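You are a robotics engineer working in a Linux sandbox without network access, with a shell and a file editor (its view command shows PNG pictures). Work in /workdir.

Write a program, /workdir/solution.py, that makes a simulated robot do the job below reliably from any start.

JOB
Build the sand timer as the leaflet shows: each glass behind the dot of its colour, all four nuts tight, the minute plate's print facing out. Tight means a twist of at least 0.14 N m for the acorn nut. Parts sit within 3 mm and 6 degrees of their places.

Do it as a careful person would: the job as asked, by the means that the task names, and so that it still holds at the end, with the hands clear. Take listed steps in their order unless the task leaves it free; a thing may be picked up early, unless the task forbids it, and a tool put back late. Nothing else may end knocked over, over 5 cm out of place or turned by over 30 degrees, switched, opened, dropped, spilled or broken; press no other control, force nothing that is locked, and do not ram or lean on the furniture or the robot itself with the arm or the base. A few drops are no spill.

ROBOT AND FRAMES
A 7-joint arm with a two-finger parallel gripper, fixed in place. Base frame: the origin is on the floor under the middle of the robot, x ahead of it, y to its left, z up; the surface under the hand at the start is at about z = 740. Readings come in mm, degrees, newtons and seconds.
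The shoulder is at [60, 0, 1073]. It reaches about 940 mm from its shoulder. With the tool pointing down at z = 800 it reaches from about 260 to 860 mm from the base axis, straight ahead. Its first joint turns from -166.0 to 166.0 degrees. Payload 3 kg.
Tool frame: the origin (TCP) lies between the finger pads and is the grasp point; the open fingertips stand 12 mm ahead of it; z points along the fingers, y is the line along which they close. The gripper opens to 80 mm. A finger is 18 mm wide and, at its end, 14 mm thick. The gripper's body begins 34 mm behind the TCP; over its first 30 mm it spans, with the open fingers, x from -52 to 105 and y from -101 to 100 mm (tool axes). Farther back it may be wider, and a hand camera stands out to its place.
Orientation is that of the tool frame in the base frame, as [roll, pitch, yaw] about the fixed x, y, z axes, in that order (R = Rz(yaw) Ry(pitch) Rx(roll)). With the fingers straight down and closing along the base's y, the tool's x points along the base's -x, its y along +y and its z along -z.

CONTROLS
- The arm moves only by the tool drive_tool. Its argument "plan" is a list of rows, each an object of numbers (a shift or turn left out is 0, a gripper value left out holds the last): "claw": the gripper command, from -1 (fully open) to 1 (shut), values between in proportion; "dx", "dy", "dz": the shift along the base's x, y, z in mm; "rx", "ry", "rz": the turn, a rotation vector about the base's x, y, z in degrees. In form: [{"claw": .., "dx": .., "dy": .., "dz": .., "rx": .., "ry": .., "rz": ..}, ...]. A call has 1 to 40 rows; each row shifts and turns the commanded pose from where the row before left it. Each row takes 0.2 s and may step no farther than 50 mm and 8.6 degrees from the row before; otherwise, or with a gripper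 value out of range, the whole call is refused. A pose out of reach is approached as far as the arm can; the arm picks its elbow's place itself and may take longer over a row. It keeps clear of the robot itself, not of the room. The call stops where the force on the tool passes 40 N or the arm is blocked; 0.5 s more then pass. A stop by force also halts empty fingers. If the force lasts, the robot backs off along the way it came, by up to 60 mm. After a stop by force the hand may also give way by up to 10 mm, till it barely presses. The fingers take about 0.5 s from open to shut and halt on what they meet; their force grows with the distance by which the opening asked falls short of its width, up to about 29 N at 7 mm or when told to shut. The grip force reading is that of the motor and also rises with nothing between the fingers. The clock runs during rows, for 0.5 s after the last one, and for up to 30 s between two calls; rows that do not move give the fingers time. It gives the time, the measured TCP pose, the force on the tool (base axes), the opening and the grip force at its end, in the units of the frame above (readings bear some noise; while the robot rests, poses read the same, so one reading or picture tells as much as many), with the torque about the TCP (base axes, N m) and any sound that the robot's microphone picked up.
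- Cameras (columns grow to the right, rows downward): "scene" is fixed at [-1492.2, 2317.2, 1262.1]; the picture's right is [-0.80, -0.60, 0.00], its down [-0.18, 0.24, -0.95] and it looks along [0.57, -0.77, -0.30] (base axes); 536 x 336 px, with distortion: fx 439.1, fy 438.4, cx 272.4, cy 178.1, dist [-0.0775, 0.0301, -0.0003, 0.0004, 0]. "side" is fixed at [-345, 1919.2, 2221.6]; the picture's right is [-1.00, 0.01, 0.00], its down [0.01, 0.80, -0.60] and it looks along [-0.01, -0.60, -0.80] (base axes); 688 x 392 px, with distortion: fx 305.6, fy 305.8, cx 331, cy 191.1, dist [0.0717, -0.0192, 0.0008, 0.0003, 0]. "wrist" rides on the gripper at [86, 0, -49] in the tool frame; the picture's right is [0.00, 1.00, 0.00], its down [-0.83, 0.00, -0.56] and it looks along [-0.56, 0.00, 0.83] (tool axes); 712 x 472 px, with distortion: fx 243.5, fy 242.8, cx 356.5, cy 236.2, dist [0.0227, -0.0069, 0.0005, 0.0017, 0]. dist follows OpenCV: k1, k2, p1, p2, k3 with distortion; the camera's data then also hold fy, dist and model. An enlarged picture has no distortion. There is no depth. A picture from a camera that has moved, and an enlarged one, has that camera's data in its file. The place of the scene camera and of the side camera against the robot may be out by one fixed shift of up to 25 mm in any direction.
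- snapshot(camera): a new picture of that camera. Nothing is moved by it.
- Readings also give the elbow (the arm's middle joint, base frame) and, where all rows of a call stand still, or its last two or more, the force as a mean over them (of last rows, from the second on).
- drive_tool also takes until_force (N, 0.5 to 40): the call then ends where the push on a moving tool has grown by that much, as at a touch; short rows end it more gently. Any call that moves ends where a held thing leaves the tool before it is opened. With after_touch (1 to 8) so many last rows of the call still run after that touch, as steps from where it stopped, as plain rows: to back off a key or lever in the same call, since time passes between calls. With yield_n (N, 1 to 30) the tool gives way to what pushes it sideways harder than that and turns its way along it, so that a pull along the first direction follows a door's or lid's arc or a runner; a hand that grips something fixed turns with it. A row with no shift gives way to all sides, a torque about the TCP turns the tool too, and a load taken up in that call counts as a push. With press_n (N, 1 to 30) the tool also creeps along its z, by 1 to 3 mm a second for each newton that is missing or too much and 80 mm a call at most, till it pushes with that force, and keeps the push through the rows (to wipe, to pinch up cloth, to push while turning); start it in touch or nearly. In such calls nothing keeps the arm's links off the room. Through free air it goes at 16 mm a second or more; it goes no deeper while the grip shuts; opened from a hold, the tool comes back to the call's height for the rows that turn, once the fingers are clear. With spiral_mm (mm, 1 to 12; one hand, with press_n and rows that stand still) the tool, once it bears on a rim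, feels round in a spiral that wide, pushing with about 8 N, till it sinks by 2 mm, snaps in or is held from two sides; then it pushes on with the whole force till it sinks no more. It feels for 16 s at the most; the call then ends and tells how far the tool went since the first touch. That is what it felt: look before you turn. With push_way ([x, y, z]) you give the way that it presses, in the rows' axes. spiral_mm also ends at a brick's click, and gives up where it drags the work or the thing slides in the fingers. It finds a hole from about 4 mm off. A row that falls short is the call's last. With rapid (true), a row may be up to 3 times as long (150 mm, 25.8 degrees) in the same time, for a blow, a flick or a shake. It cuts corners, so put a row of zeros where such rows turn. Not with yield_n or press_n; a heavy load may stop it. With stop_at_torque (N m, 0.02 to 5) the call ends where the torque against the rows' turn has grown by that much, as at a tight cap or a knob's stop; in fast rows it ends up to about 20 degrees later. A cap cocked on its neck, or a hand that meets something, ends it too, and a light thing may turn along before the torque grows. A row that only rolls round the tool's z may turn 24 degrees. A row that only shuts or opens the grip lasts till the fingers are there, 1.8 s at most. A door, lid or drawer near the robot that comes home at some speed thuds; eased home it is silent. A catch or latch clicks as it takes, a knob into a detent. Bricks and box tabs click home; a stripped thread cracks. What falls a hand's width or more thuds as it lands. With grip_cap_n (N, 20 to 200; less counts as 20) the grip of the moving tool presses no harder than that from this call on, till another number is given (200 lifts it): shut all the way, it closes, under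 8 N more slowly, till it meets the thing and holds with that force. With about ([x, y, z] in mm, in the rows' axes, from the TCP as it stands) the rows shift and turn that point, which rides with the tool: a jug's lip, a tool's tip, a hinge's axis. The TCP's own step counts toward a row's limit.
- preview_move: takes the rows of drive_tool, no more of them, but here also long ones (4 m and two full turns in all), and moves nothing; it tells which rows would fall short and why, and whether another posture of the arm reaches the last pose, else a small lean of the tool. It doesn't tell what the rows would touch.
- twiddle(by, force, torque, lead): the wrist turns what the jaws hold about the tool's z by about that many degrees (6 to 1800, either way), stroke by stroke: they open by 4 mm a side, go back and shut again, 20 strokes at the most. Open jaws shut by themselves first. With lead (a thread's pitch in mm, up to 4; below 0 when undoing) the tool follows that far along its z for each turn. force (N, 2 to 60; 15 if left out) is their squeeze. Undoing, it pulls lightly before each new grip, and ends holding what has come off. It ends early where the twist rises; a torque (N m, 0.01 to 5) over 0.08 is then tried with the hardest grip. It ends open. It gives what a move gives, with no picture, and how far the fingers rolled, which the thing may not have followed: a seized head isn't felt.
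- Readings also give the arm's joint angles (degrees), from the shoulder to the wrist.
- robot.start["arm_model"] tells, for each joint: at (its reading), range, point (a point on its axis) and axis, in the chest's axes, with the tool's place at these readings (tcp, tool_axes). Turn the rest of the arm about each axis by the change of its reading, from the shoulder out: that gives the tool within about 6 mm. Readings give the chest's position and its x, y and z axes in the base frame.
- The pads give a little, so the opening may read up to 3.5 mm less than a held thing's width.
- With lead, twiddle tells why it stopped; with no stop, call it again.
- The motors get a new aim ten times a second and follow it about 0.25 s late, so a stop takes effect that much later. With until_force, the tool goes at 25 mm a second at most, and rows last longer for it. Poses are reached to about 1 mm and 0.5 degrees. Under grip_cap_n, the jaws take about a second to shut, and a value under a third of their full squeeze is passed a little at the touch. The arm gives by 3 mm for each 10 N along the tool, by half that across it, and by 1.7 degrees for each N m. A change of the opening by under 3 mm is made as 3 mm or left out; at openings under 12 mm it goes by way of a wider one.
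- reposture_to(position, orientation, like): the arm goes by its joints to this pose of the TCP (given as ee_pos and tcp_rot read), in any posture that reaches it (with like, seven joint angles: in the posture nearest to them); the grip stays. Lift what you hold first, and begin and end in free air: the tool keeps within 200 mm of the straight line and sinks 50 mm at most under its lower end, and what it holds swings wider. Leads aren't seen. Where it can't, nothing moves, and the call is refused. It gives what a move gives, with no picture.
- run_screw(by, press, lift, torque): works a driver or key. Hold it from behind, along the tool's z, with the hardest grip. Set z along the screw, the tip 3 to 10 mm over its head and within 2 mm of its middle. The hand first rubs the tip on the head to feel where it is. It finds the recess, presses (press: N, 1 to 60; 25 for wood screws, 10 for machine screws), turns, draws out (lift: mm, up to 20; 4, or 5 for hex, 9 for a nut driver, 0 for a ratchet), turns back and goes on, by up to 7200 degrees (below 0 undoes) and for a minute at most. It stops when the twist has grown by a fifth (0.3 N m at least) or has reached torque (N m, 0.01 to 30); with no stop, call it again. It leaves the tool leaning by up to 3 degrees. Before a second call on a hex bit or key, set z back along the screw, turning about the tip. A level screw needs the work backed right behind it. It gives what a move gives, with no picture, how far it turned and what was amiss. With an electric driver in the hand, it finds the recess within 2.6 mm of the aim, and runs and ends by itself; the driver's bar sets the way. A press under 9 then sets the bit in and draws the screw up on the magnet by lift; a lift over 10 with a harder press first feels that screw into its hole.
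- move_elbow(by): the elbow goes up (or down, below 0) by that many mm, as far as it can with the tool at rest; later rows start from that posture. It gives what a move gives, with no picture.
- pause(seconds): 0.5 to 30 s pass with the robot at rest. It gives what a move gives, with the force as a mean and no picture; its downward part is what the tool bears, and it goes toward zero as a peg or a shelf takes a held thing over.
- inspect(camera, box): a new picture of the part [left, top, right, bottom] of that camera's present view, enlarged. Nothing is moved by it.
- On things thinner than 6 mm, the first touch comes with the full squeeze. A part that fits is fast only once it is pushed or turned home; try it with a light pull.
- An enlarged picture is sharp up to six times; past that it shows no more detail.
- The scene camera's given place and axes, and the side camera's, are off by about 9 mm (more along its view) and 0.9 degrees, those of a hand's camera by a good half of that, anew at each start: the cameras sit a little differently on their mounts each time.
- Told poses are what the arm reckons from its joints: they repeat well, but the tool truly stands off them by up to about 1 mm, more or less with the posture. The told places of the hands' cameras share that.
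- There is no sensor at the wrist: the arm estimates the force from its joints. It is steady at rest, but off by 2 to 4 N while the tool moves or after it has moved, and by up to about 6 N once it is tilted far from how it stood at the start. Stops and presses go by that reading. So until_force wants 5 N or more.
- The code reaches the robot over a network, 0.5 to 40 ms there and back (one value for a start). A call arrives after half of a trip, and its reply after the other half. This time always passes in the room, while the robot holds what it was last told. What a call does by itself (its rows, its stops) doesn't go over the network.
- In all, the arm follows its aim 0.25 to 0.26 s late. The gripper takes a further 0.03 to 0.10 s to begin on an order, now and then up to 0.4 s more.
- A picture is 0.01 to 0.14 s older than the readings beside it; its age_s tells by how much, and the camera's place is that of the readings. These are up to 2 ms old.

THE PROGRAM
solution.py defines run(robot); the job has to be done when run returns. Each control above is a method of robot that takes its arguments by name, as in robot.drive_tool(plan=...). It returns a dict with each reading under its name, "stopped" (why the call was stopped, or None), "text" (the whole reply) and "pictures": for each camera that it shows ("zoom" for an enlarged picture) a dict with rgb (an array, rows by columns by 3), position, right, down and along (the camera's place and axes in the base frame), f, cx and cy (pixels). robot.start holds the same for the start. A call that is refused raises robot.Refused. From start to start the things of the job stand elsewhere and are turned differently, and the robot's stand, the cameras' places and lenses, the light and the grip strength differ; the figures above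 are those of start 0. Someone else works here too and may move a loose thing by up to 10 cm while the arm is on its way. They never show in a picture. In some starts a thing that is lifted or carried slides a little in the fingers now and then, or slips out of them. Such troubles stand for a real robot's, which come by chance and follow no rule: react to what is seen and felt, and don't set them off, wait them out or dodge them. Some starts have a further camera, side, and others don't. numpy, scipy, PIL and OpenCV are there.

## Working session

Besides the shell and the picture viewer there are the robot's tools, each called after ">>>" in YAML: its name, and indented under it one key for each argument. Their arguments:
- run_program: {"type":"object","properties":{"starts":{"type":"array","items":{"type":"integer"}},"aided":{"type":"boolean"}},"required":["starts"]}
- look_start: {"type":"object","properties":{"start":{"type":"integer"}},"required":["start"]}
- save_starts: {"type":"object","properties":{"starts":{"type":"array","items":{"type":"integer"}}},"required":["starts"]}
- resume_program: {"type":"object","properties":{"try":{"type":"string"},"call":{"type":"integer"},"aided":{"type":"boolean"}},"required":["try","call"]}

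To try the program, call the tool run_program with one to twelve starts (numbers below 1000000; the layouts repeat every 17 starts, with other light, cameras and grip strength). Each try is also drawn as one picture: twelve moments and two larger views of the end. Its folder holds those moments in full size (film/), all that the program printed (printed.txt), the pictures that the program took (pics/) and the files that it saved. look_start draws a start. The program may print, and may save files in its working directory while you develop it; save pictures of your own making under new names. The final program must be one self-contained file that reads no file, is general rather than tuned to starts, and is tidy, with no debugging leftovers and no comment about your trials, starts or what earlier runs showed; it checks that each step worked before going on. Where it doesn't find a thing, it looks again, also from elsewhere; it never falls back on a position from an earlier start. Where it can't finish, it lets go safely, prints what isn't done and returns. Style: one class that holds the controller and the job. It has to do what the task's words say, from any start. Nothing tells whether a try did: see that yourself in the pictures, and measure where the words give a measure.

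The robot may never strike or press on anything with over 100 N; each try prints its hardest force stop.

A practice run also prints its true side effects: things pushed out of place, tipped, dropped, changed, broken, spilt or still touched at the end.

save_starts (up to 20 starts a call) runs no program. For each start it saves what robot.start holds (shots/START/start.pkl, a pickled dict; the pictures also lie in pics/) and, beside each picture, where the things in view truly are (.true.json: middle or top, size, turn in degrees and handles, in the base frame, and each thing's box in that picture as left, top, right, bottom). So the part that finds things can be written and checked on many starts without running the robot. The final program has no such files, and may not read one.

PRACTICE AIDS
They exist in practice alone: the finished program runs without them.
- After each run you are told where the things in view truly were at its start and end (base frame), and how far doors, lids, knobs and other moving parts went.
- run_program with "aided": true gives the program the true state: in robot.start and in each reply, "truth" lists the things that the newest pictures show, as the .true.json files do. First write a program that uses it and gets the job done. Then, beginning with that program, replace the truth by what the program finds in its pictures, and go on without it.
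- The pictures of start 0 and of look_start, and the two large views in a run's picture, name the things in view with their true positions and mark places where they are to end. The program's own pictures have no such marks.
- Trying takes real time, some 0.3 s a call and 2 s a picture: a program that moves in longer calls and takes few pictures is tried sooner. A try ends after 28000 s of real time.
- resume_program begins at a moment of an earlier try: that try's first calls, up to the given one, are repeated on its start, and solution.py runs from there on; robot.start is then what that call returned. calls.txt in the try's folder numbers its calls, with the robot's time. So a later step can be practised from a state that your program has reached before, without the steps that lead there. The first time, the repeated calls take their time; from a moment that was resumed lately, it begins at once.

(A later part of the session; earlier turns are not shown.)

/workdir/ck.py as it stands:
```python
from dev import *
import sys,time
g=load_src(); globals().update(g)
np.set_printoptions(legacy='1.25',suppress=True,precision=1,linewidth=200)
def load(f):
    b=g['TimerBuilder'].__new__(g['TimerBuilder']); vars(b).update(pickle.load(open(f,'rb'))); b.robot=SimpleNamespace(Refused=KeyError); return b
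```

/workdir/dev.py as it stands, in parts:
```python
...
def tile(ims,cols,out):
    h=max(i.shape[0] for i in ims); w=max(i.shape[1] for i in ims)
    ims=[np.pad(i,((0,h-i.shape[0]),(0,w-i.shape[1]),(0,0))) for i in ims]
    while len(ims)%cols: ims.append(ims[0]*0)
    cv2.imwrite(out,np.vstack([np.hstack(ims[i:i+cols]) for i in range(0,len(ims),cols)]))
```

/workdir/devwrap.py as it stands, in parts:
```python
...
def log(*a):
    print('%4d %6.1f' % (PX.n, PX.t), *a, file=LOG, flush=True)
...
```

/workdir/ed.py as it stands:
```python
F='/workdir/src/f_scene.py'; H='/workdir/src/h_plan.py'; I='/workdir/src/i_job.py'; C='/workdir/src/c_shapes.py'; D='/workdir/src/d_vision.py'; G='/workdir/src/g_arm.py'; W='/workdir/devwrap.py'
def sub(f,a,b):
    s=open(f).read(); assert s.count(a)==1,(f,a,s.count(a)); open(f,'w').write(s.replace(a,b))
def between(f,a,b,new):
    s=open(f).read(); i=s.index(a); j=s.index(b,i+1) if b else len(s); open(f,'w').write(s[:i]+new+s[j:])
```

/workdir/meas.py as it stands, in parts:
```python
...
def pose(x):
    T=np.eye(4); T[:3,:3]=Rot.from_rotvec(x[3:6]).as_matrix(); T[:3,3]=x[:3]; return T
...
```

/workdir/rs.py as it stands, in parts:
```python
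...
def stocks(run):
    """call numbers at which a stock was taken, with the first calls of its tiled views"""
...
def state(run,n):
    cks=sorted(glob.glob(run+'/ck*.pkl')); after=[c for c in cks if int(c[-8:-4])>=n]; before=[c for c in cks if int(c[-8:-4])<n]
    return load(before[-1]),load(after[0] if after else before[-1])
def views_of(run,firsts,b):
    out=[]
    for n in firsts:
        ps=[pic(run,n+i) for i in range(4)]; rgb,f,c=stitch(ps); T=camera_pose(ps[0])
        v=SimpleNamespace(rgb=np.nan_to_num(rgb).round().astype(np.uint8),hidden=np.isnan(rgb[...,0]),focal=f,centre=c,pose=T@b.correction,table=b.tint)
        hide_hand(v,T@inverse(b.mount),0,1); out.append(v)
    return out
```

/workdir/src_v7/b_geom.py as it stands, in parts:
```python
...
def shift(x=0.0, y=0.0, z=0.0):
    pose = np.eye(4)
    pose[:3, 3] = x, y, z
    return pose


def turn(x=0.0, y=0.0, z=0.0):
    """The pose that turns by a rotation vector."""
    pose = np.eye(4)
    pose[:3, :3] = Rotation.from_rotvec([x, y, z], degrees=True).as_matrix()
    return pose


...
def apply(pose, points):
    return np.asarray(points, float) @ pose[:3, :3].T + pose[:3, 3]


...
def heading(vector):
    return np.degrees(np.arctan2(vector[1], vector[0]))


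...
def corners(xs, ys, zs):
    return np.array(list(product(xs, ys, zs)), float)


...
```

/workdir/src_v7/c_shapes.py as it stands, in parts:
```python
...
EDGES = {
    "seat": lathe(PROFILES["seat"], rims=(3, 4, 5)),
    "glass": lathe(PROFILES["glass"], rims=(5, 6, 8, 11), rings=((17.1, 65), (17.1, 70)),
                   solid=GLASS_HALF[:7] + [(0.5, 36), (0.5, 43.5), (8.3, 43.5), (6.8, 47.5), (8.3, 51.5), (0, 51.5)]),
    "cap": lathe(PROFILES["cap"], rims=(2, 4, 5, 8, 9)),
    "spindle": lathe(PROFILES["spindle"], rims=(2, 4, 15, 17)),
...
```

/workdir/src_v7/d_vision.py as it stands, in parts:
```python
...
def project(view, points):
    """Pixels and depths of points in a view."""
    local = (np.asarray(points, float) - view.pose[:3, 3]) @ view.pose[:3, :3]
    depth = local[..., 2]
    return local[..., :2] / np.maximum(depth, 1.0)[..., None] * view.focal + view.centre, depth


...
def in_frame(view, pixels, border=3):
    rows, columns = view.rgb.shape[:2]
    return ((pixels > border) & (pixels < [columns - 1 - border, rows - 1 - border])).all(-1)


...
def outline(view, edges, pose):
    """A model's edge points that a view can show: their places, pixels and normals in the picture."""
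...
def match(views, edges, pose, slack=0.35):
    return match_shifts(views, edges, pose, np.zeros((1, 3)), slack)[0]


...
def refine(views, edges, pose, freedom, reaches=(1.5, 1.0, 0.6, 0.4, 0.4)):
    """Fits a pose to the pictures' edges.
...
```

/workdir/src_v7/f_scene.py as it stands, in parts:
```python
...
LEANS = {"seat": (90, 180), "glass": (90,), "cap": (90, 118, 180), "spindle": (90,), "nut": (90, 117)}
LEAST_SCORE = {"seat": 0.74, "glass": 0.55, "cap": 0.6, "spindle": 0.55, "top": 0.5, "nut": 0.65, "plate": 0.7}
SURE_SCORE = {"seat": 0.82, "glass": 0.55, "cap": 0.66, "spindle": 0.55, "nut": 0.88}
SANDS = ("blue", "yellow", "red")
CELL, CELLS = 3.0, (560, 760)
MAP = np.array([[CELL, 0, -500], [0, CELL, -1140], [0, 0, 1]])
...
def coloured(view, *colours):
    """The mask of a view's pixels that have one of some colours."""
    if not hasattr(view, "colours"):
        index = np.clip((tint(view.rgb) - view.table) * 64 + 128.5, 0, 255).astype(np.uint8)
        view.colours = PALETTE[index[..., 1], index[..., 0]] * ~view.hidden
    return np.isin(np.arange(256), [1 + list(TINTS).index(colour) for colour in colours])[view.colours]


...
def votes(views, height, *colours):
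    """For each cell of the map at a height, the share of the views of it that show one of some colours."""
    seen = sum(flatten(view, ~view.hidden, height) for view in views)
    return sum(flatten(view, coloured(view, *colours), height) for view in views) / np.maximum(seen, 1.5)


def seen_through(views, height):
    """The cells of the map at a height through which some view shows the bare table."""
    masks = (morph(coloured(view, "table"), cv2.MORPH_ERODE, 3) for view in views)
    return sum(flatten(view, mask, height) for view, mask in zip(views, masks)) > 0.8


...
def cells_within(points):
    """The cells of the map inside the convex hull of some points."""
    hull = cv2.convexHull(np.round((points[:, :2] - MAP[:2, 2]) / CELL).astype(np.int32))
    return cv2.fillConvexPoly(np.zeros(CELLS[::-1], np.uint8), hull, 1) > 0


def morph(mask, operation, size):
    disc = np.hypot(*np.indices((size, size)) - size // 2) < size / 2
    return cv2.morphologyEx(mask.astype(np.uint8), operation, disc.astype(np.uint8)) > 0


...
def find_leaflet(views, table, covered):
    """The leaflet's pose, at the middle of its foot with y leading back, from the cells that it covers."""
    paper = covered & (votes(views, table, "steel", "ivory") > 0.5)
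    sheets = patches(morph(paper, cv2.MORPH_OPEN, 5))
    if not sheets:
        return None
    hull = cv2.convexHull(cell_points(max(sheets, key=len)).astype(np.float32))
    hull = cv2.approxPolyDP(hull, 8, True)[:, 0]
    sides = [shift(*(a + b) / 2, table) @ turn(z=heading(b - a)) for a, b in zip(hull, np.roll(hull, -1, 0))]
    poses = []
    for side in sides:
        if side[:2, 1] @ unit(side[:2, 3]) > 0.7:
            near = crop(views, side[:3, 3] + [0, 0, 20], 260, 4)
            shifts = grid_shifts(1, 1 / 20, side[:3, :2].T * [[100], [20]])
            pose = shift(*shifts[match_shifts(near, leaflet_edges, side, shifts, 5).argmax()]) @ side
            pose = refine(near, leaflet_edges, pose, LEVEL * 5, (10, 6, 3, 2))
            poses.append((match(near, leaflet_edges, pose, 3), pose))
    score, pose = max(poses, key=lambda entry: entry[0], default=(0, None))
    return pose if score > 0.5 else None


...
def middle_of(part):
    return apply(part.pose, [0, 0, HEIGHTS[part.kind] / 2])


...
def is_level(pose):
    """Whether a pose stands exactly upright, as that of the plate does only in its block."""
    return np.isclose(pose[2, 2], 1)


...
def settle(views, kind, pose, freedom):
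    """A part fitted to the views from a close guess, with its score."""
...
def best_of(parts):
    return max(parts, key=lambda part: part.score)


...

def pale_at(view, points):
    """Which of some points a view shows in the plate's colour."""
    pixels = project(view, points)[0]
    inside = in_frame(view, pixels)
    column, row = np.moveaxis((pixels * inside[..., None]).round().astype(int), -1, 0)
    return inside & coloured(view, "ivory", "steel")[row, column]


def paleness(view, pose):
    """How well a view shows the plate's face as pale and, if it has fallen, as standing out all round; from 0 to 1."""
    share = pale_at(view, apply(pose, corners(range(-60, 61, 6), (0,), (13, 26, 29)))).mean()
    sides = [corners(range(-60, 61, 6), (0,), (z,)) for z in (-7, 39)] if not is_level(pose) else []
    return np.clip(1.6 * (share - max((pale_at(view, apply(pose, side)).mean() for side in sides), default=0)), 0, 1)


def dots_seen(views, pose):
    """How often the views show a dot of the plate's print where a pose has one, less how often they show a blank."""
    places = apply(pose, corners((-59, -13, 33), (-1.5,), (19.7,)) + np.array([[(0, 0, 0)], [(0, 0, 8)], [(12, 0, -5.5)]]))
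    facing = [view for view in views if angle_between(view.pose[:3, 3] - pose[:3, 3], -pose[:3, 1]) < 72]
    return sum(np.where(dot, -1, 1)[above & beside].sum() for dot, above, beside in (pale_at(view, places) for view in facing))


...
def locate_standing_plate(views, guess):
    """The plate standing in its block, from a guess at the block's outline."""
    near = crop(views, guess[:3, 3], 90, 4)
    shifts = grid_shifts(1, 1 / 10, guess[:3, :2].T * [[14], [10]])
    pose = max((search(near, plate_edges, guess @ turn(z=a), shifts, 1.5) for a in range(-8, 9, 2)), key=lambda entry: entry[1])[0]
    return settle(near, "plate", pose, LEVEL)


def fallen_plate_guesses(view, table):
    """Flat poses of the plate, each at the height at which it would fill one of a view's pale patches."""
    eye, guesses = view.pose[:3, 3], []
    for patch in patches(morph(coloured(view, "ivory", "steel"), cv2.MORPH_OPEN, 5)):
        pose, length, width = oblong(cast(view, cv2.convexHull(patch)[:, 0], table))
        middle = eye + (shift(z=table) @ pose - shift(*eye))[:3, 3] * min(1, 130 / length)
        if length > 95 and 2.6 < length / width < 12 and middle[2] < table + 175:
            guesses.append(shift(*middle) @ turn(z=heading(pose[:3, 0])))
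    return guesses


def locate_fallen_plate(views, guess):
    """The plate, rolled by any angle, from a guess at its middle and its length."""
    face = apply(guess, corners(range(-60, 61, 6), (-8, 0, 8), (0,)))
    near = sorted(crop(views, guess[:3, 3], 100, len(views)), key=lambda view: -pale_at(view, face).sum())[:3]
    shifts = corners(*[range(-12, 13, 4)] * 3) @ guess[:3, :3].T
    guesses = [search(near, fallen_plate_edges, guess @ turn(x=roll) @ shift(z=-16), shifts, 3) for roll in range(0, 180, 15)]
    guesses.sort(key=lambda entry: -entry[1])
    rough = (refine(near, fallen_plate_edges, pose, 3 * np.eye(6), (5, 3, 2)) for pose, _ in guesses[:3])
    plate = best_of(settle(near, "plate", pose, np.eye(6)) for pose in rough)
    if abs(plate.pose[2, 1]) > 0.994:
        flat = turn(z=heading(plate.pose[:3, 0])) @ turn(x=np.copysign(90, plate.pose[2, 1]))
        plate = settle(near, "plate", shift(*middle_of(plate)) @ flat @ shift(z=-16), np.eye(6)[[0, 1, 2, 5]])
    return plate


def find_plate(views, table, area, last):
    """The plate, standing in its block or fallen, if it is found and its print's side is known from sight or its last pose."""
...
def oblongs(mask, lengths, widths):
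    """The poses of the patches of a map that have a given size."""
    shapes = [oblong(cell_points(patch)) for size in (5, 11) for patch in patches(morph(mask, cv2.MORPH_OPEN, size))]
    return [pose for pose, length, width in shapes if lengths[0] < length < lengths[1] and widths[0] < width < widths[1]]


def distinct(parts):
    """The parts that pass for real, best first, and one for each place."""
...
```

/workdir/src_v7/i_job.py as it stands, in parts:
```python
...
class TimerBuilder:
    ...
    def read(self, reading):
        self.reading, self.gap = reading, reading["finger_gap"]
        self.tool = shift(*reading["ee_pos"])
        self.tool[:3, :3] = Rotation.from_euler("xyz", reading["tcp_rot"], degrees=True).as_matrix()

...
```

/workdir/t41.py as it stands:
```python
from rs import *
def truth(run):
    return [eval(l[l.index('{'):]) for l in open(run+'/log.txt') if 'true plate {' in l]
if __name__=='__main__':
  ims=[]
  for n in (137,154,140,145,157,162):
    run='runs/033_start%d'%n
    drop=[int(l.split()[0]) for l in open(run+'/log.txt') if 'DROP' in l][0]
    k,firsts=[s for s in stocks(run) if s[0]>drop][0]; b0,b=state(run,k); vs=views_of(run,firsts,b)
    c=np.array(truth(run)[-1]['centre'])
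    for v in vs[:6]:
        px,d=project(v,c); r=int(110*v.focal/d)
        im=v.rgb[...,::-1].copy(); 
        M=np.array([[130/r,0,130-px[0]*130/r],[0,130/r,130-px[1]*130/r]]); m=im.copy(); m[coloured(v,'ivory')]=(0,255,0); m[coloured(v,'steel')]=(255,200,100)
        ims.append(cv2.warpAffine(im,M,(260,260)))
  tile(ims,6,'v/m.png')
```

```bash
cd /workdir && grep -B28 -A22 "no spindle" runs/034_start174/log.txt | cut -c1-150 | head -80
```

```text
 139  175.4    drive_tool pos [580.4, 175.1, 856.8] F [-0.3, -0.5, 0.7] gap 16.6 stopped in row 7: the force on the tool changed by as much as was ask
 139  175.4   feel True short by [-0.6  1.  -5.2] [-0.2  0.  -0.3] F [-0.3, -0.5, 0.7]
 140  176.3   grip 28 -> 27.7 0.0
 142  177.8   base score 0.99 d [-0.2  0.1 -0.1  0. ] TRUE-est [-0.6  0.3 -0.6] yaw -90.0 tilt 0
 143  177.8   check 0.89 [0.1 1.  0.1]
 143  177.8 -- cpu 1.6
 144  179.8 TAKE spindle wood [ 748.4 -221.9  796. ] upright tilt [0. 0.] merit -2
 147  184.7   sight spindle match 0.91 d [-0.4  0.8  0.   0.   0.   0. ] TRUE-est [-0.  0.  0.] yaw 80.0 tilt 0
 149  186.4   sight spindle match 0.86 d [0.7 0.3 0.  0.  0.  0. ] TRUE-est [-0.7 -0.2  0. ] yaw 80.0 tilt 0
 151  189.1   feel False short by [ 0.2 -0.1  0.2] [-0.1  0.1 -0.1] F [1.1, -1.3, -0.7]
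 152  190.0   grip 0 -> 16.8 38.5
 153  191.5 -- cpu 0.6
 153  191.5 INSTALL spindle at [ 80. -28.  22.] tilt [-0.1  0. ] merit -2
 153  191.5   path [65, 65, 65, 65, 65, 65, 65, 65, 65, 65, 155, 155, 175, 175] cpu 0.1
 155  196.1   carried in 4.6 joints off [-9.1 -0.   9.1 -0.1 -0.1  0.2  0. ] err [-0.3  0.3 -0.3  0.1 -0.1  0.1]
 156  196.1   base score 0.96 d [ 0.3  0.5 -0.3 -0. ] TRUE-est [-0.9 -0.2 -0.3] yaw -90.0 tilt 0
 157  196.1   held spindle match 0.83 -> 0.86 d [ 0.5 -0.  -0.4 -0.  -0.  -0. ] free 0.87 [ 0.2 -0.  -0.1] TRUE-est [-0.7 -0.9 -0.7] yaw 84.0 tilt 0
 159  197.6   base score 0.96 d [-0.2 -0.3  0.1  0. ] TRUE-est [-0.7  0.  -0.4] yaw -90.0 tilt 0
 160  197.6   held spindle match 0.80 -> 0.85 d [ 0.2 -0.1  0.2  0.   0.   0. ] free 0.87 [ 0.2 -0.  -0.1] TRUE-est [-0.  -0.1  0.2] yaw 84.0 tilt 0
 161  199.2   pre-err [-0.  -0.4 -0.1  0.1 -0.1  0.1] F [-1.0, 0.7, -0.2]
 163  202.3   feel False short by [-0.3  0.2  0. ] [ 0.1 -0.1  0.1] F [0.2, 0.3, -0.8]
 164  206.8   feel False short by [ 0.1 -0.   1.8] [ 0.2 -0.1  0.1] F [1.1, 1.1, -0.7]
 165  208.6    drive_tool pos [581.7, 15.5, 856.4] F [0.7, 1.1, 0.9] gap 16.3 stopped in row 7: the force on the tool changed by as much as was aske [
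 165  208.6   feel True short by [-0.3 -0.3 -5.5] [ 0.1 -0.1  0.1] F [0.7, 1.1, 0.9]
 166  209.5   grip 28 -> 28.3 0.0
 168  211.0   base score 0.92 d [-0.1  0.2 -0.1  0. ] TRUE-est [-0.5 -0.1 -0.3] yaw -90.0 tilt 0
 169  211.0   check 0.88 [0.2 0.2 0.1]
 169  211.0 -- cpu 1.7
 170  213.1 TROUBLE no spindle was found
 170  213.1 -- cpu 0.0
 171  214.0   grip 0 -> 0.0 27.7
 207  234.9   base score 1.00 d [ 0.6 -0.5  0.3 -0.1] TRUE-est [-1.1  0.3 -0.5] yaw -90.0 tilt 0
 207  234.9 STOCK True base [609.1  94.7 740. ] -89.8 corr [-3.5 -5.2  6.3  0.3  0.5  0. ] leaflet True
 207  234.9       seat wood [581.3 274.6 750. ] 0.94 
 207  234.9       seat wood [598.9 513.3 750. ] 0.93 
 207  234.9       seat wood [471.5 111.3 750. ] 0.93 
 207  234.9       glass blue [725.4 269.7 793.5] 0.78 
 207  234.9       glass yellow [735.9 200.8 793.5] 0.77 
 207  234.9       glass red [830.6 436.4 787.5] 0.83 
 207  234.9       cap steel [611.3 329.4 753.5] 0.80 
 207  234.9       cap steel [402.9 215.  753.5] 0.77 
 207  234.9       cap steel [689.6 460.7 753.5] 0.75 
 207  234.9       spindle wood [ 758.6 -162.4  796. ] 0.82 
 207  234.9       top walnut [ 640.1 -256.   763.9] 0.96 
 207  234.9       nut yellow [ 478.4 -212.2  754. ] 0.93 
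 207  234.9       nut yellow [ 551.3 -258.4  754. ] 0.92 
 207  234.9       nut yellow [ 500.9 -480.7  751.1] 0.92 LYING
 207  234.9       nut yellow [566.  -81.7 754. ] 0.91 
 207  234.9       plate ivory [743.2  37.3 761. ] 0.82 
 207  234.9   true plate {'centre': [742.0, 38.0, 761.0], 'yaw': -67.0, 'tilt': 0}
 207  234.9   plate axes [[0.4, -0.92, 0.0], [0.92, 0.4, 0.0], [0.0, 0.0, 1.0]]
```

```bash
cd /workdir && head -62 runs/034_start174/log.txt | cut -c1-150 | grep -v -E "seat|glass|cap |nut"; cat > t46.py <<'EOF'
from t41 import *
run='runs/034_start174'
k,firsts=stocks(run)[0]; b0,b=state(run,k); vs=views_of(run,firsts,b)
ims=[]
c=np.array([750,-200,790.])
for v in vs[:6]:
    px,d=project(v,c); r=int(150*v.focal/d)
    im=v.rgb[...,::-1].copy(); M=np.array([[200/r,0,200-px[0]*200/r],[0,200/r,200-px[1]*200/r]])
    for p in b.loose:
        if p.kind=='spindle':
            for q in outline(v,EDGES['spindle'],p.pose)[1]: cv2.circle(im,tuple(q.astype(int)),1,(0,255,255),-1)
    ims.append(cv2.warpAffine(im,M,(400,400)))
tile(ims,3,'v/m.png')
EOF
python t46.py
```

```text
   1    1.2   grip 0 -> 0.0 29.9
  62   45.5 STOCK False base [609.1  95.  740. ] -89.8 corr [-3.5 -5.2  6.3  0.3  0.5  0. ] leaflet True
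  62   45.5       spindle wood [ 738.4 -280.9  796. ] 0.84 
  62   45.5       spindle wood [ 758.6 -162.3  796. ] 0.82 
  62   45.5       spindle wood [ 748.5 -221.4  796. ] 0.80 
  62   45.5       spindle wood [ 728.4 -340.1  796. ] 0.79 
  62   45.5   true plate {'centre': [742.0, 38.0, 761.0], 'yaw': -67.0, 'tilt': 0}
  92   83.1 STOCK False base [609.1  95.  740. ] -89.8 corr [-3.5 -5.2  6.3  0.3  0.5  0. ] leaflet True
  92   83.1       spindle wood [ 738.4 -280.8  796. ] 0.83 
  92   83.1       spindle wood [ 728.4 -340.1  796. ] 0.80 
  92   83.1       spindle wood [ 748.4 -221.9  796. ] 0.78 
  92   83.1       plate ivory [743.   37.8 761. ] 0.98 
  92   83.1   true plate {'centre': [742.0, 38.0, 761.0], 'yaw': -67.0, 'tilt': 0}
  92   83.1   plate axes [[0.4, -0.92, 0.0], [0.92, 0.4, 0.0], [0.0, 0.0, 1.0]]
  92   83.1 -- cpu 49.5
  92   83.1 TAKE spindle wood [ 728.4 -340.1  796. ] upright tilt [0. 0.] merit -2
  95  113.8   sight spindle match 0.90 d [-0.2  0.7  0.   0.   0.   0. ] TRUE-est [-0.2  0.5  0. ] yaw 80.0 tilt 0
  97  115.6   sight spindle match 0.89 d [-0.5  0.2  0.   0.   0.   0. ] TRUE-est [0.3 0.3 0. ] yaw 80.0 tilt 0
  99  118.3   feel False short by [-0.2 -0.5  0.1] [-0.1 -0.   0.1] F [0.4, 0.9, 0.6]
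 100  119.4   grip 0 -> 16.6 38.5
 101  120.9 -- cpu 1.0
 101  120.9 INSTALL spindle at [-80.  28.  22.] tilt [-0.  0.] merit -2
 101  120.9   path [125, 125, 125, 125, 125, 125, 125, 125, 125, 125, 125, 125, 125, 125, 125, 125, 125, 125, 125, 155, 155, 175, 175] cpu 0.2
 103  127.2   carried in 6.3 joints off [-10.    0.3  10.6  -0.   -2.7  -0.    1.8] err [-0.2 -0.1 -0.  -0.1 -0.  -0. ]
 104  127.2   base score 0.97 d [-0.5 -0.2 -1.2 -0.1] TRUE-est [-0.6  0.2  0.7] yaw -90.0 tilt 0
 105  127.2   held spindle match 0.34 -> 0.83 d [ 0.4 -0.9 -0.9 -0.   0.   0. ] free 0.82 [ 0.3 -0.1 -0.2] TRUE-est [-0.6  0.5 -0.9] yaw 121.0 tilt 0
 107  128.7   base score 0.98 d [-0.1  0.1  0.2 -0. ] TRUE-est [-0.6  0.1  0.5] yaw -90.0 tilt 0
 108  128.7   held spindle match 0.76 -> 0.82 d [-0.1  0.2  0.2 -0.  -0.  -0. ] free 0.81 [ 0.2 -0.  -0.1] TRUE-est [ 0.1  0.9 -0.5] yaw 121.0 tilt 0
 109  130.5   pre-err [-0.7 -0.2  0.2 -0.1 -0.  -0.1] F [0.8, -0.4, -0.9]
 111  133.5   feel False short by [-1.1  0.3  0.1] [-0.1 -0.  -0.1] F [0.1, -0.8, -0.8]
 112  138.0   feel False short by [-1.3  0.1  1.5] [-0.1 -0.  -0.1] F [0.9, 0.8, 0.7]
 113  140.0    drive_tool pos [636.8, 175.4, 855.8] F [1.4, 0.8, 0.3] gap 16.6 stopped in row 7: the force on the tool changed by as much as was aske 
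 113  140.0   feel True short by [-1.3  0.  -6.4] [-0.1 -0.  -0.1] F [1.4, 0.8, 0.3]
 114  141.1   grip 28 -> 27.7 0.2
```

```bash
cd /workdir && python - <<'EOF'
from ed import *
between(F,'''    if abs(plate.pose[2, 1]) > 0.994:''','def find_plate(','''    flat = shift(*middle_of(plate)) @ turn(z=heading(plate.pose[:3, 0])) @ turn(x=90) @ shift(z=-16)
    freedom = np.eye(6)[[0, 1, 2, 5]]
    flat = settle(near, "plate", refine(near, fallen_plate_edges, flat, 3 * freedom, (5, 3, 2)), freedom)
    return flat if flat.score > plate.score - 0.08 else plate


''')
between(F,'''    found = distinct(locate_standing_plate(''','''        plate.colour, plate.pose = "ivory"''','''    guesses = [guess for view in views for guess in fallen_plate_guesses(view, table)]
    guesses.sort(key=lambda guess: -sum(paleness(view, guess @ turn(x=90) @ shift(z=-16)) for view in views))
    found = ([locate_standing_plate(views, shift(z=table + 5) @ pose) for pose in outlines]
             + [locate_fallen_plate(views, guess) for guess in guesses[:5]])
    for plate in distinct(found)[:1]:
''')
EOF
cat > t47.py <<'EOF'
from rs import *
from multiprocessing import Pool
def job(a):
    run,n,firsts=a
    b0,b=state(run,n)
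    if b.steps[-1].placed: return ''
    vs=views_of(run,firsts,b)
    old=[q for c in sorted(glob.glob(run+'/ck*.pkl'))[1:3] for q in load(c).loose if q.kind=='plate'][0]
    st=[locate_standing_plate(vs, shift(z=b.table+5)@p) for p in oblongs(b.area & ~seen_through(vs, b.table + 8), (70, 145), (28, 64))]
    gs=[g for v in vs for g in fallen_plate_guesses(v,b.table)]
    gs.sort(key=lambda guess: -sum(paleness(view, guess @ turn(x=90) @ shift(z=-16)) for view in vs))
    fs=[locate_fallen_plate(vs,g) for g in gs[:5]]
    f=lambda fs:' '.join('%.2f@%.0f'%(f.score,np.linalg.norm(middle_of(f)-middle_of(old))) for f in sorted(fs,key=lambda f:-f.score)[:2])
    return '%s %d nv %d | %s | %s'%(run[5:],n,len(vs),f(st),f(fs))
if __name__=='__main__':
    cv2.setNumThreads(1)
    jobs=[(r,n,f) for r in sorted(glob.glob('runs/03[234]_*')+glob.glob('runs/027_*')) for n,f in stocks(r)[:1]]
    for s in Pool(2).imap(job,jobs):
        if s: print(s,flush=True)
EOF
time timeout 570 python t47.py
```

```text
027_start171 62 nv 8 | 0.89@0 0.89@0 | 0.71@45 0.43@663
027_start173 62 nv 8 | 0.96@1 0.96@1 | 0.57@18 0.09@35
027_start176 62 nv 8 | 0.97@0 0.97@0 | 0.09@45 0.00@1961
027_start177 62 nv 8 | 0.95@0 0.95@0 | 0.82@183 0.77@545
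027_start178 62 nv 8 | 0.91@0 0.91@0 | 0.43@566 0.30@64
027_start179 62 nv 8 | 0.88@0 0.88@0 | 0.88@36 0.87@19
027_start180 62 nv 8 | 0.85@0 0.85@0 | 0.29@12 0.13@771
027_start181 59 nv 8 | 0.88@0 0.88@0 | 0.18@684 0.16@20
027_start182 62 nv 8 | 0.96@0 0.96@0 | 0.77@14 0.75@15
027_start183 62 nv 8 | 0.93@0 0.93@0 | 0.31@143 0.21@28
027_start184 62 nv 8 | 0.88@0 0.88@0 | 0.09@26 0.09@196
027_start185 62 nv 8 | 0.79@0 0.79@0 | 0.85@554 0.83@555
032_start187 62 nv 8 | 0.94@0 0.94@0 | 0.14@86 0.00@51
032_start188 62 nv 8 | 0.87@0 0.87@0 | 0.11@27 0.09@123
032_start189 62 nv 8 | 0.89@0 0.89@0 | 0.30@239 0.25@597
032_start190 62 nv 8 | 0.97@0 0.97@0 | 0.23@54 0.00@1735
032_start191 62 nv 8 | 0.95@2 0.94@0 | 0.21@18 0.07@96
032_start192 62 nv 8 | 0.87@0 0.87@0 | 0.39@327 0.38@11
032_start193 62 nv 8 | 0.92@0 0.92@0 | 0.09@47 0.08@38
032_start194 62 nv 8 | 0.92@0 0.92@0 | 0.42@279 0.32@281
032_start195 62 nv 8 | 0.88@0 0.88@0 | 0.82@21 0.79@7
032_start196 62 nv 8 | 0.96@0 0.96@0 | 0.42@51 0.23@18
032_start197 62 nv 8 | 0.89@0 0.89@0 | 0.31@767 0.15@1018
032_start203 62 nv 8 | 0.91@0 0.91@0 | 0.44@354 0.25@406
033_start137 62 nv 8 | 0.93@0 0.93@0 | 0.78@16 0.47@784
033_start139 62 nv 8 | 0.95@0 0.94@0 | 0.88@152 0.76@148
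033_start140 62 nv 8 | 0.93@0 0.93@0 | 0.18@14 0.16@81
033_start144 62 nv 8 | 0.93@0 0.93@0 | 0.52@10 0.41@89
033_start145 62 nv 8 | 0.85@3 0.85@3 | 0.28@24 0.14@613
033_start146 62 nv 8 | 0.86@0 0.85@0 | 0.11@62 0.09@237
033_start147 59 nv 8 | 0.90@0 0.89@1 | 0.39@631 0.23@367
033_start154 62 nv 8 | 0.81@0 0.81@0 | 0.56@40 0.40@720
033_start156 62 nv 8 | 0.97@0 0.97@0 | 0.01@64 0.00@1068
033_start157 62 nv 8 | 0.90@0 0.90@0 | 0.27@27 0.17@320
033_start161 62 nv 8 | 0.91@0 0.91@0 | 0.22@59 0.00@1629
033_start162 62 nv 8 | 0.97@0 0.97@0 | 0.40@17 0.28@47
034_start137 62 nv 8 | 0.93@0 0.93@0 | 0.85@14 0.24@805
034_start140 62 nv 8 | 0.88@0 0.88@0 | 0.27@13 0.09@85
034_start145 62 nv 8 | 0.85@3 0.84@3 | 0.16@613 0.14@45
034_start157 62 nv 8 | 0.88@0 0.88@0 | 0.18@552 0.16@25
034_start162 62 nv 8 | 0.94@0 0.94@0 | 0.39@15 0.16@65
034_start163 62 nv 8 | 0.80@2 0.80@2 | 0.24@72 0.21@121
034_start164 59 nv 8 | 0.90@0 0.90@0 | 0.24@347 0.18@19
034_start171 62 nv 8 | 0.91@0 0.88@0 | 0.74@29 0.38@13
034_start173 62 nv 8 | 0.97@0 0.97@1 | 0.71@16 0.09@39
034_start174 62 nv 8 | 0.87@0 0.87@0 | 0.37@15 0.03@84
034_start178 62 nv 8 | 0.90@0 0.90@0 | 0.62@53 0.42@567
034_start179 62 nv 8 | 0.91@0 0.90@2 | 0.87@2 0.83@5
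real	2m2.801s
user	3m51.812s
sys	0m6.071s
```

```bash
cd /workdir && cat > t48.py <<'EOF'
from rs import *
ims=[]
for run in ('027_start177','027_start185','033_start139','027_start179','027_start171'):
    run='runs/'+run; n,firsts=stocks(run)[0]; b0,b=state(run,n); vs=views_of(run,firsts,b)
    gs=[g for v in vs for g in fallen_plate_guesses(v,b.table)]
    gs.sort(key=lambda guess: -sum(paleness(view, guess @ turn(x=90) @ shift(z=-16)) for view in vs))
    f=best_of([locate_fallen_plate(vs,g) for g in gs[:5]]); c=middle_of(f)
    print(run,f.score,c,f.pose[:3,1].round(2).tolist(),[('%.2f %.2f'%(match([v],fallen_plate_edges,f.pose,.5),paleness(v,f.pose))) for v in vs])
    for v in vs:
        px,d=project(v,c); r=max(10,int(110*v.focal/d))
        im=v.rgb[...,::-1].copy()
        for q in outline(v,fallen_plate_edges,f.pose)[1]: cv2.circle(im,tuple(q.astype(int)),2,(0,0,255),-1)
        M=np.array([[95/r,0,95-px[0]*95/r],[0,95/r,95-px[1]*95/r]]); ims.append(cv2.warpAffine(im,M,(190,190)))
tile(ims,8,'v/m.png')
EOF
python t48.py
```

```text
runs/027_start177 0.8197623151531146 [828.7 -30.8 785.8] [0.23, 0.01, 0.97] ['0.79 1.00', '0.87 0.46', '0.85 1.00', '0.83 0.33', '0.41 0.13', '0.00 0.00', '0.16 0.00', '0.02 0.00']
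runs/027_start185 0.8531746031746033 [211.2 169.  736.7] [-0.0, -0.0, 1.0] ['0.77 0.69', '0.90 0.94', '0.17 0.00', '0.90 0.97', '0.39 0.00', '0.00 0.00', '0.00 0.00', '0.00 0.00']
runs/033_start139 0.8764058219507159 [843.7 -42.7 741.3] [0.25, 0.07, 0.96] ['0.88 1.00', '0.87 1.00', '0.68 0.56', '0.87 1.00', '0.66 0.00', '0.39 0.13', '0.27 0.36', '0.26 0.23']
runs/027_start179 0.8844666280275502 [789.3 -72.2 735.3] [-0.83, 0.2, 0.52] ['0.89 1.00', '0.92 0.99', '0.73 0.58', '0.90 0.97', '0.07 0.00', '0.07 0.03', '0.19 0.00', '0.20 0.00']
runs/027_start171 0.7070284724293168 [727.6  59.7 785.2] [-0.97, -0.16, 0.17] ['0.75 0.84', '0.69 0.46', '0.82 1.00', '0.69 0.61', '0.59 0.00', '0.13 0.00', '0.05 0.00', '0.21 0.00']
```

View /workdir/v/m.png

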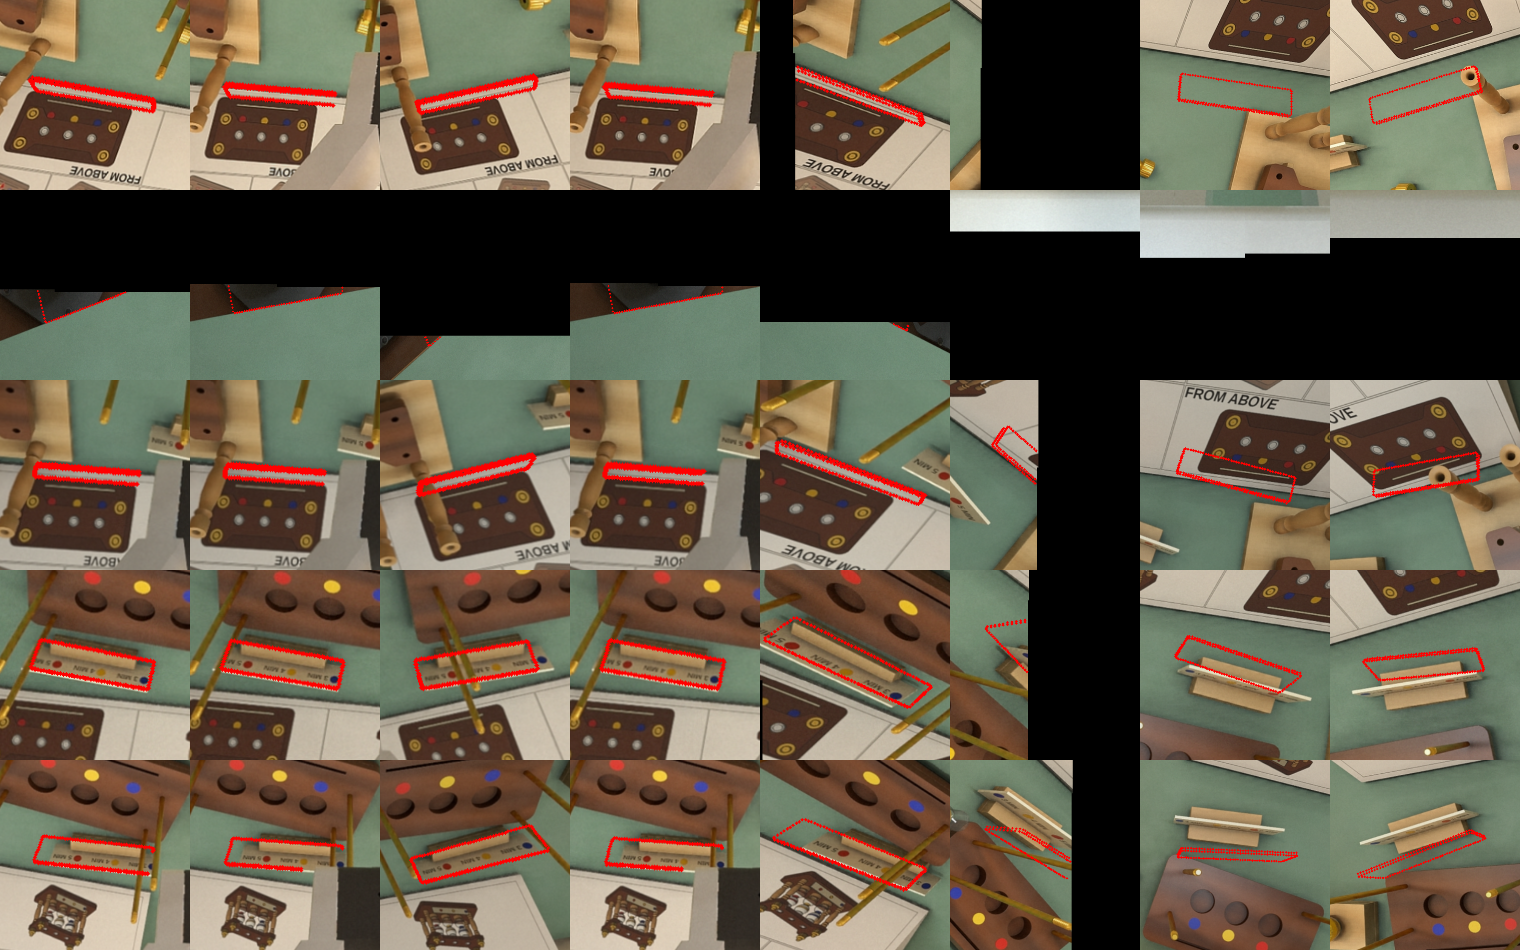

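```bash
cd /workdir && python - <<'EOF'
from ed import *
between(F,'def pale_at(','def dots_seen(','''def shown_at(view, points, *colours):
    """Which of some points a view shows in one of some colours."""
    pixels = project(view, points)[0]
    inside = in_frame(view, pixels)
    column, row = np.moveaxis((pixels * inside[..., None]).round().astype(int), -1, 0)
    return inside & coloured(view, *colours)[row, column]


def paleness(view, pose):
    """How well a view shows the plate's face as pale and, if it has fallen, as standing out all round; from 0 to 1."""
    sides = [corners(range(-60, 61, 6), (0,), (z,)) for z in (-7, 39) if not is_level(pose)]
    face, *around = (shown_at(view, apply(pose, points), *PALE).mean() for points in [PLATE_FACE] + sides)
    return np.clip(1.6 * (face - max(around, default=0)), 0, 1)


''')
sub(F,'(pale_at(view, places) for view in facing)','(shown_at(view, places, *PALE) for view in facing)')
sub(F,'-pale_at(view, face).sum()','-shown_at(view, face, *PALE).sum()')
sub(F,'morph(coloured(view, "ivory", "steel"), cv2.MORPH_OPEN, 5)','morph(coloured(view, *PALE), cv2.MORPH_OPEN, 5)')
sub(F,'votes(views, table, "steel", "ivory")','votes(views, table, *PALE)')
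sub(F,'SANDS = ("blue", "yellow", "red")\n','SANDS, PALE = ("blue", "yellow", "red"), ("ivory", "steel")\nPLATE_FACE = corners(range(-60, 61, 6), (0,), (13, 26, 29))\n')
sub(F,'''"spindle": 0.55, "nut": 0.88}''','''"spindle": 0.55, "nut": 0.88, "plate": 0.78}''')
sub(F,'"plate": 0.7}','"plate": 0.65}')
between(F,'def find_plate(','''        plate.colour, plate.pose = "ivory"''','''def find_fallen_plate(views, table, area):
    """The fits of a fallen plate that lie within an area of the map and through which no view shows the table."""
    guesses = [guess for view in views for guess in fallen_plate_guesses(view, table)]
    guesses.sort(key=lambda guess: -sum(paleness(view, guess @ turn(x=90) @ shift(z=-16)) for view in views))
    plates = [locate_fallen_plate(views, guess) for guess in guesses[:6]]
    return [plate for plate in plates if (area & cells_within(middle_of(plate)[None])).any() and middle_of(plate)[2] > table - 3
            and all(shown_at(view, apply(plate.pose, PLATE_FACE), "table").mean() < 0.4 for view in views)]


def find_plate(views, table, area, last):
    """The plate, standing in its block or fallen, if it is found and its print's side is known from sight or its last pose."""
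    outlines = oblongs(area & ~seen_through(views, table + 8), (70, 145), (28, 64))
    if last is not None:
        outlines.append(shift(*last[:2, 3]) @ turn(z=heading(last[:3, 0])))
    found = [locate_standing_plate(views, shift(z=table + 5) @ pose) for pose in outlines]
    if all(plate.score < SURE_SCORE["plate"] for plate in found):
        found += find_fallen_plate(views, table, area)
    for plate in distinct(found)[:1]:
''')
EOF
python - <<'EOF'
s=open('/workdir/t47.py').read()
a=s.index("    gs=[g for v"); b=s.index("    f=lambda")
s=s[:a]+"    fs=find_fallen_plate(vs,b.table,b.area)\n    p=find_plate(vs,b.table,b.area,None)\n"+s[b:]
s=s.replace("views_of(run,firsts,b)","views_of(run,firsts[-6:],b)").replace("f(st),f(fs))","f(st),f(fs))+' -> %s'%(p and '%.2f %d %d'%(p.score,dots_seen(vs,p.pose),dots_seen(vs,p.pose@turn(z=180))))")
open('/workdir/t47.py','w').write(s)
EOF
cat > t49.py <<'EOF'
from t41 import *
from multiprocessing import Pool
def job(a):
    run,n,firsts,tr,drop=a
    b0,b=state(run,n); vs=views_of(run,firsts,b); t=time.time()
    p=find_plate(vs,b.table,b.area,b0.last_plate)
    return '%s %d nv %d %.0fs '%(run[5:],n,len(vs),time.time()-t)+('%.2f %s tilt %.0f/%s'%(p.score,middle_of(p)-tr['centre'],np.degrees(np.arccos(abs(p.pose[2,2]))),tr['tilt']) if p else 'None')
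if __name__=='__main__':
    cv2.setNumThreads(1); jobs=[]
    for r in sorted(glob.glob('runs/03[34]_*')):
        ss=stocks(r); ts=[l for l in open(r+'/log.txt') if 'true plate' in l]
        drop=[int(l.split()[0]) for l in open(r+'/log.txt') if 'DROP' in l][0]
        jobs+=[(r,n,f,eval(t[t.index('{'):]),drop) for (n,f),t in zip(ss,ts) if n>drop and '{' in t][:3]
    for s in Pool(2).imap(job,jobs): print(s,flush=True)
EOF
timeout 280 python t47.py | cut -c1-100; timeout 280 python t49.py
```

```text
027_start171 62 nv 6 | 0.89@0 0.89@0 | 0.52@19 -> 0.89 7 0
027_start173 62 nv 6 | 0.96@0 0.96@1 | 0.58@18 0.21@26 -> 0.96 4 0
027_start176 62 nv 6 | 0.95@0 0.95@0 | 0.23@38 0.15@35 -> 0.95 4 0
027_start177 62 nv 6 | 0.95@0 0.95@0 |  -> 0.95 8 0
027_start178 62 nv 6 | 0.91@0 0.91@0 |  -> 0.91 7 0
027_start179 62 nv 6 | 0.87@0 0.87@0 | 0.73@11 0.19@28 -> 0.87 7 0
027_start180 62 nv 6 | 0.85@0 0.84@0 |  -> 0.85 3 0
027_start181 59 nv 6 | 0.90@0 0.90@0 | 0.30@9 -> 0.90 1 0
027_start182 62 nv 6 | 0.94@0 0.94@0 | 0.77@12 0.76@3 -> 0.94 5 0
027_start183 62 nv 6 | 0.93@0 0.93@0 | 0.21@28 -> 0.93 11 0
027_start184 62 nv 6 | 0.88@0 0.88@0 |  -> 0.88 5 0
027_start185 62 nv 6 | 0.79@0 0.79@0 | 0.00@36 -> 0.79 2 0
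032_start187 62 nv 6 | 0.91@0 0.91@0 |  -> 0.91 5 0
032_start188 62 nv 6 | 0.87@0 0.87@0 |  -> 0.87 2 0
032_start189 62 nv 6 | 0.89@0 0.89@0 | 0.34@11 0.30@239 -> 0.89 5 0
032_start190 62 nv 6 | 0.97@0 0.97@0 |  -> 0.97 7 0
032_start191 62 nv 6 | 0.95@2 0.94@0 | 0.21@18 -> 0.95 5 0
032_start192 62 nv 6 | 0.87@0 0.87@0 | 0.38@327 0.38@11 -> 0.87 6 0
032_start193 62 nv 6 | 0.92@0 0.92@0 | 0.43@9 -> 0.92 8 0
032_start194 62 nv 6 | 0.92@0 0.92@0 | 0.20@18 -> 0.92 6 0
032_start195 62 nv 6 | 0.87@0 0.87@0 | 0.79@6 -> 0.87 7 0
032_start196 62 nv 6 | 0.96@0 0.96@0 |  -> 0.96 5 0
032_start197 62 nv 6 | 0.90@0 0.90@0 | 0.21@19 -> 0.90 4 0
032_start203 62 nv 6 | 0.91@0 0.91@0 | 0.36@17 0.31@5 -> 0.91 7 0
033_start137 62 nv 6 | 0.93@0 0.93@0 | 0.37@23 -> 0.93 7 0
033_start139 62 nv 6 | 0.95@0 0.94@0 |  -> 0.95 4 0
033_start140 62 nv 6 | 0.93@0 0.93@0 |  -> 0.93 3 0
033_start144 62 nv 6 | 0.93@0 0.93@0 | 0.52@10 -> 0.93 3 0
033_start145 62 nv 6 | 0.87@0 0.87@0 |  -> 0.87 8 0
033_start146 62 nv 6 | 0.84@0 0.82@0 | 0.22@72 -> 0.84 2 0
033_start147 59 nv 6 | 0.92@0 0.91@0 | 0.24@22 0.16@42 -> 0.92 10 0
033_start154 62 nv 6 | 0.80@0 0.80@0 |  -> 0.80 6 0
033_start156 62 nv 6 | 0.97@0 0.97@0 | 0.00@732 -> 0.97 7 0
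033_start157 62 nv 6 | 0.90@0 0.90@0 | 0.27@27 -> 0.90 2 0
033_start161 62 nv 6 | 0.91@0 0.91@0 | 0.31@18 0.22@59 -> 0.91 3 0
033_start162 62 nv 6 | 0.97@0 0.97@0 |  -> 0.97 7 0
034_start137 62 nv 6 | 0.93@0 0.93@0 | 0.41@24 -> 0.93 6 0
034_start140 62 nv 6 | 0.88@0 0.88@0 |  -> 0.88 2 0
034_start145 62 nv 6 | 0.83@0 0.83@0 |  -> 0.83 7 0
034_start157 62 nv 6 | 0.88@0 0.88@0 |  -> 0.88 4 0
034_start162 62 nv 6 | 0.94@0 0.94@0 | 0.00@538 -> 0.94 6 0
034_start163 62 nv 6 | 0.81@1 0.80@1 | 0.21@121 0.01@720 -> 0.81 2 0
034_start164 59 nv 6 | 0.89@0 0.89@0 | 0.18@19 0.11@32 -> 0.89 7 0
034_start171 62 nv 6 | 0.88@0 0.88@0 | 0.38@13 -> 0.88 6 0
034_start173 62 nv 6 | 0.98@1 0.96@0 | 0.59@20 0.22@26 -> 0.98 3 0
034_start174 62 nv 6 | 0.87@0 0.87@0 | 0.37@15 -> None
034_start178 62 nv 6 | 0.90@0 0.90@0 |  -> 0.90 7 0
034_start179 62 nv 6 | 0.91@0 0.90@0 | 0.17@26 -> 0.91 7 0
033_start137 243 nv 6 5s 0.99 [0.4 1.2 0. ] tilt 90/90
033_start137 273 nv 11 9s 1.00 [0.6 1.1 0.2] tilt 90/90
033_start137 310 nv 6 4s 0.93 [ 0.5  1.4 -0.3] tilt 90/90
033_start139 243 nv 6 4s 0.99 [0.2 0.5 1. ] tilt 90/90
033_start139 292 nv 6 4s 0.99 [0.2 0.2 0.7] tilt 90/90
033_start139 335 nv 6 5s 1.00 [-0.4  0.1  0.9] tilt 90/90
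033_start140 243 nv 6 3s 0.98 [0.9 1.2 0.2] tilt 90/90
033_start140 280 nv 6 3s 0.99 [0.9 0.9 0.2] tilt 90/90
033_start140 310 nv 11 5s 1.00 [0.9 0.9 0.2] tilt 90/90
033_start144 243 nv 6 4s 0.98 [-0.  -0.1  0.9] tilt 90/90
033_start145 245 nv 6 3s 0.82 [ 1.5 -0.3  0.1] tilt 90/90
033_start145 275 nv 11 4s 0.77 [ 0.7 -0.2  0.6] tilt 90/90
033_start145 312 nv 6 3s 0.87 [ 1.6 -0.5 -3.4] tilt 74/90
033_start146 246 nv 6 4s 0.94 [0.1 0.  0. ] tilt 90/90
033_start146 289 nv 6 3s 0.95 [-0.7  0.2  0.4] tilt 90/90
033_start146 332 nv 6 4s 0.99 [ 0.4  0.8 -0.4] tilt 90/90
033_start147 240 nv 6 1s 0.88 [ 1.2 -2.   0. ] tilt 0/0
033_start147 270 nv 11 2s 0.91 [ 1.2 -2.   0. ] tilt 0/0
033_start154 244 nv 6 3s 0.93 [-0.   0.8 -0.6] tilt 90/90
033_start154 274 nv 11 6s 1.00 [0.1 0.6 0.2] tilt 90/90
033_start154 311 nv 6 3s 0.90 [ 0.1 -0.1 -0.9] tilt 90/90
033_start156 243 nv 6 3s 0.99 [-0.1  0.3  0.6] tilt 90/90
033_start157 294 nv 6 2s 0.91 [0.5 0.  1.8] tilt 19/17
033_start157 331 nv 6 3s 0.90 [0.4 0.  1.9] tilt 18/17
033_start157 368 nv 6 2s 0.90 [0.6 0.1 1.6] tilt 20/17
033_start161 244 nv 6 1s 0.89 [ 2.6 -0.3  0.1] tilt 0/8
033_start162 299 nv 6 3s 0.94 [-1.6  0.6  1.4] tilt 90/90
033_start162 336 nv 6 3s 0.96 [-1.7  0.5  1.6] tilt 90/90
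033_start162 373 nv 6 3s 0.95 [-2.5  0.4  2.1] tilt 90/90
034_start137 244 nv 6 3s 0.98 [0.6 1.1 0.1] tilt 90/90
034_start137 293 nv 6 2s 0.94 [ 0.2  1.1 -0.3] tilt 90/90
034_start140 243 nv 6 3s 0.99 [1.4 0.4 0.1] tilt 90/90
034_start145 243 nv 6 2s 0.99 [ 0.9 -0.4  0.2] tilt 90/90
034_start145 299 nv 6 4s 1.00 [ 0.4 -0.8  0.5] tilt 90/90
034_start157 344 nv 6 3s 0.87 [ 0.1 -0.2  3.2] tilt 4/8
034_start157 389 nv 6 3s 0.94 [-0.9 -0.3  1.9] tilt 10/8
034_start157 434 nv 6 4s 0.87 [-1.  -0.1  3.5] tilt 2/4
034_start162 249 nv 6 4s 0.95 [-3.1 -0.1  1.7] tilt 7/6
034_start162 290 nv 6 4s 0.95 [-3.1 -0.1  1.7] tilt 6/6
034_start162 331 nv 6 4s 0.95 [-3.4  0.   2. ] tilt 7/6
034_start163 242 nv 6 1s 0.79 [-2.1 -1.9 -0.1] tilt 0/8
034_start164 243 nv 6 4s 0.97 [-1.2  0.7  0.2] tilt 86/96
034_start164 273 nv 11 5s 0.94 [-1.2  1.1  0.7] tilt 84/96
034_start171 243 nv 6 3s None
034_start171 291 nv 6 3s 1.00 [ 0.8 -0.1 -0.1] tilt 90/90
034_start171 347 nv 6 3s 1.00 [0.7 0.5 0.8] tilt 90/90
034_start173 243 nv 6 3s 0.98 [-0.1  0.2  0.7] tilt 90/90
034_start173 298 nv 6 3s 0.98 [-0.7 -0.3  0.7] tilt 90/90
034_start173 353 nv 6 4s 1.00 [-0.1 -0.5  0.9] tilt 90/90
034_start174 308 nv 6 1s 0.92 [ 2.8  0.8 -0. ] tilt 0/8
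034_start178 246 nv 6 3s 0.98 [-1.4  1.   0. ] tilt 90/90
034_start178 313 nv 6 4s 0.98 [-0.4  1.1  0.2] tilt 90/90
034_start179 243 nv 6 2s None
034_start179 273 nv 11 4s 0.72 [-20.1 -11.   20. ] tilt 0/90
034_start179 318 nv 6 3s 0.75 [-0.1 -0.2 -1.2] tilt 90/90
```

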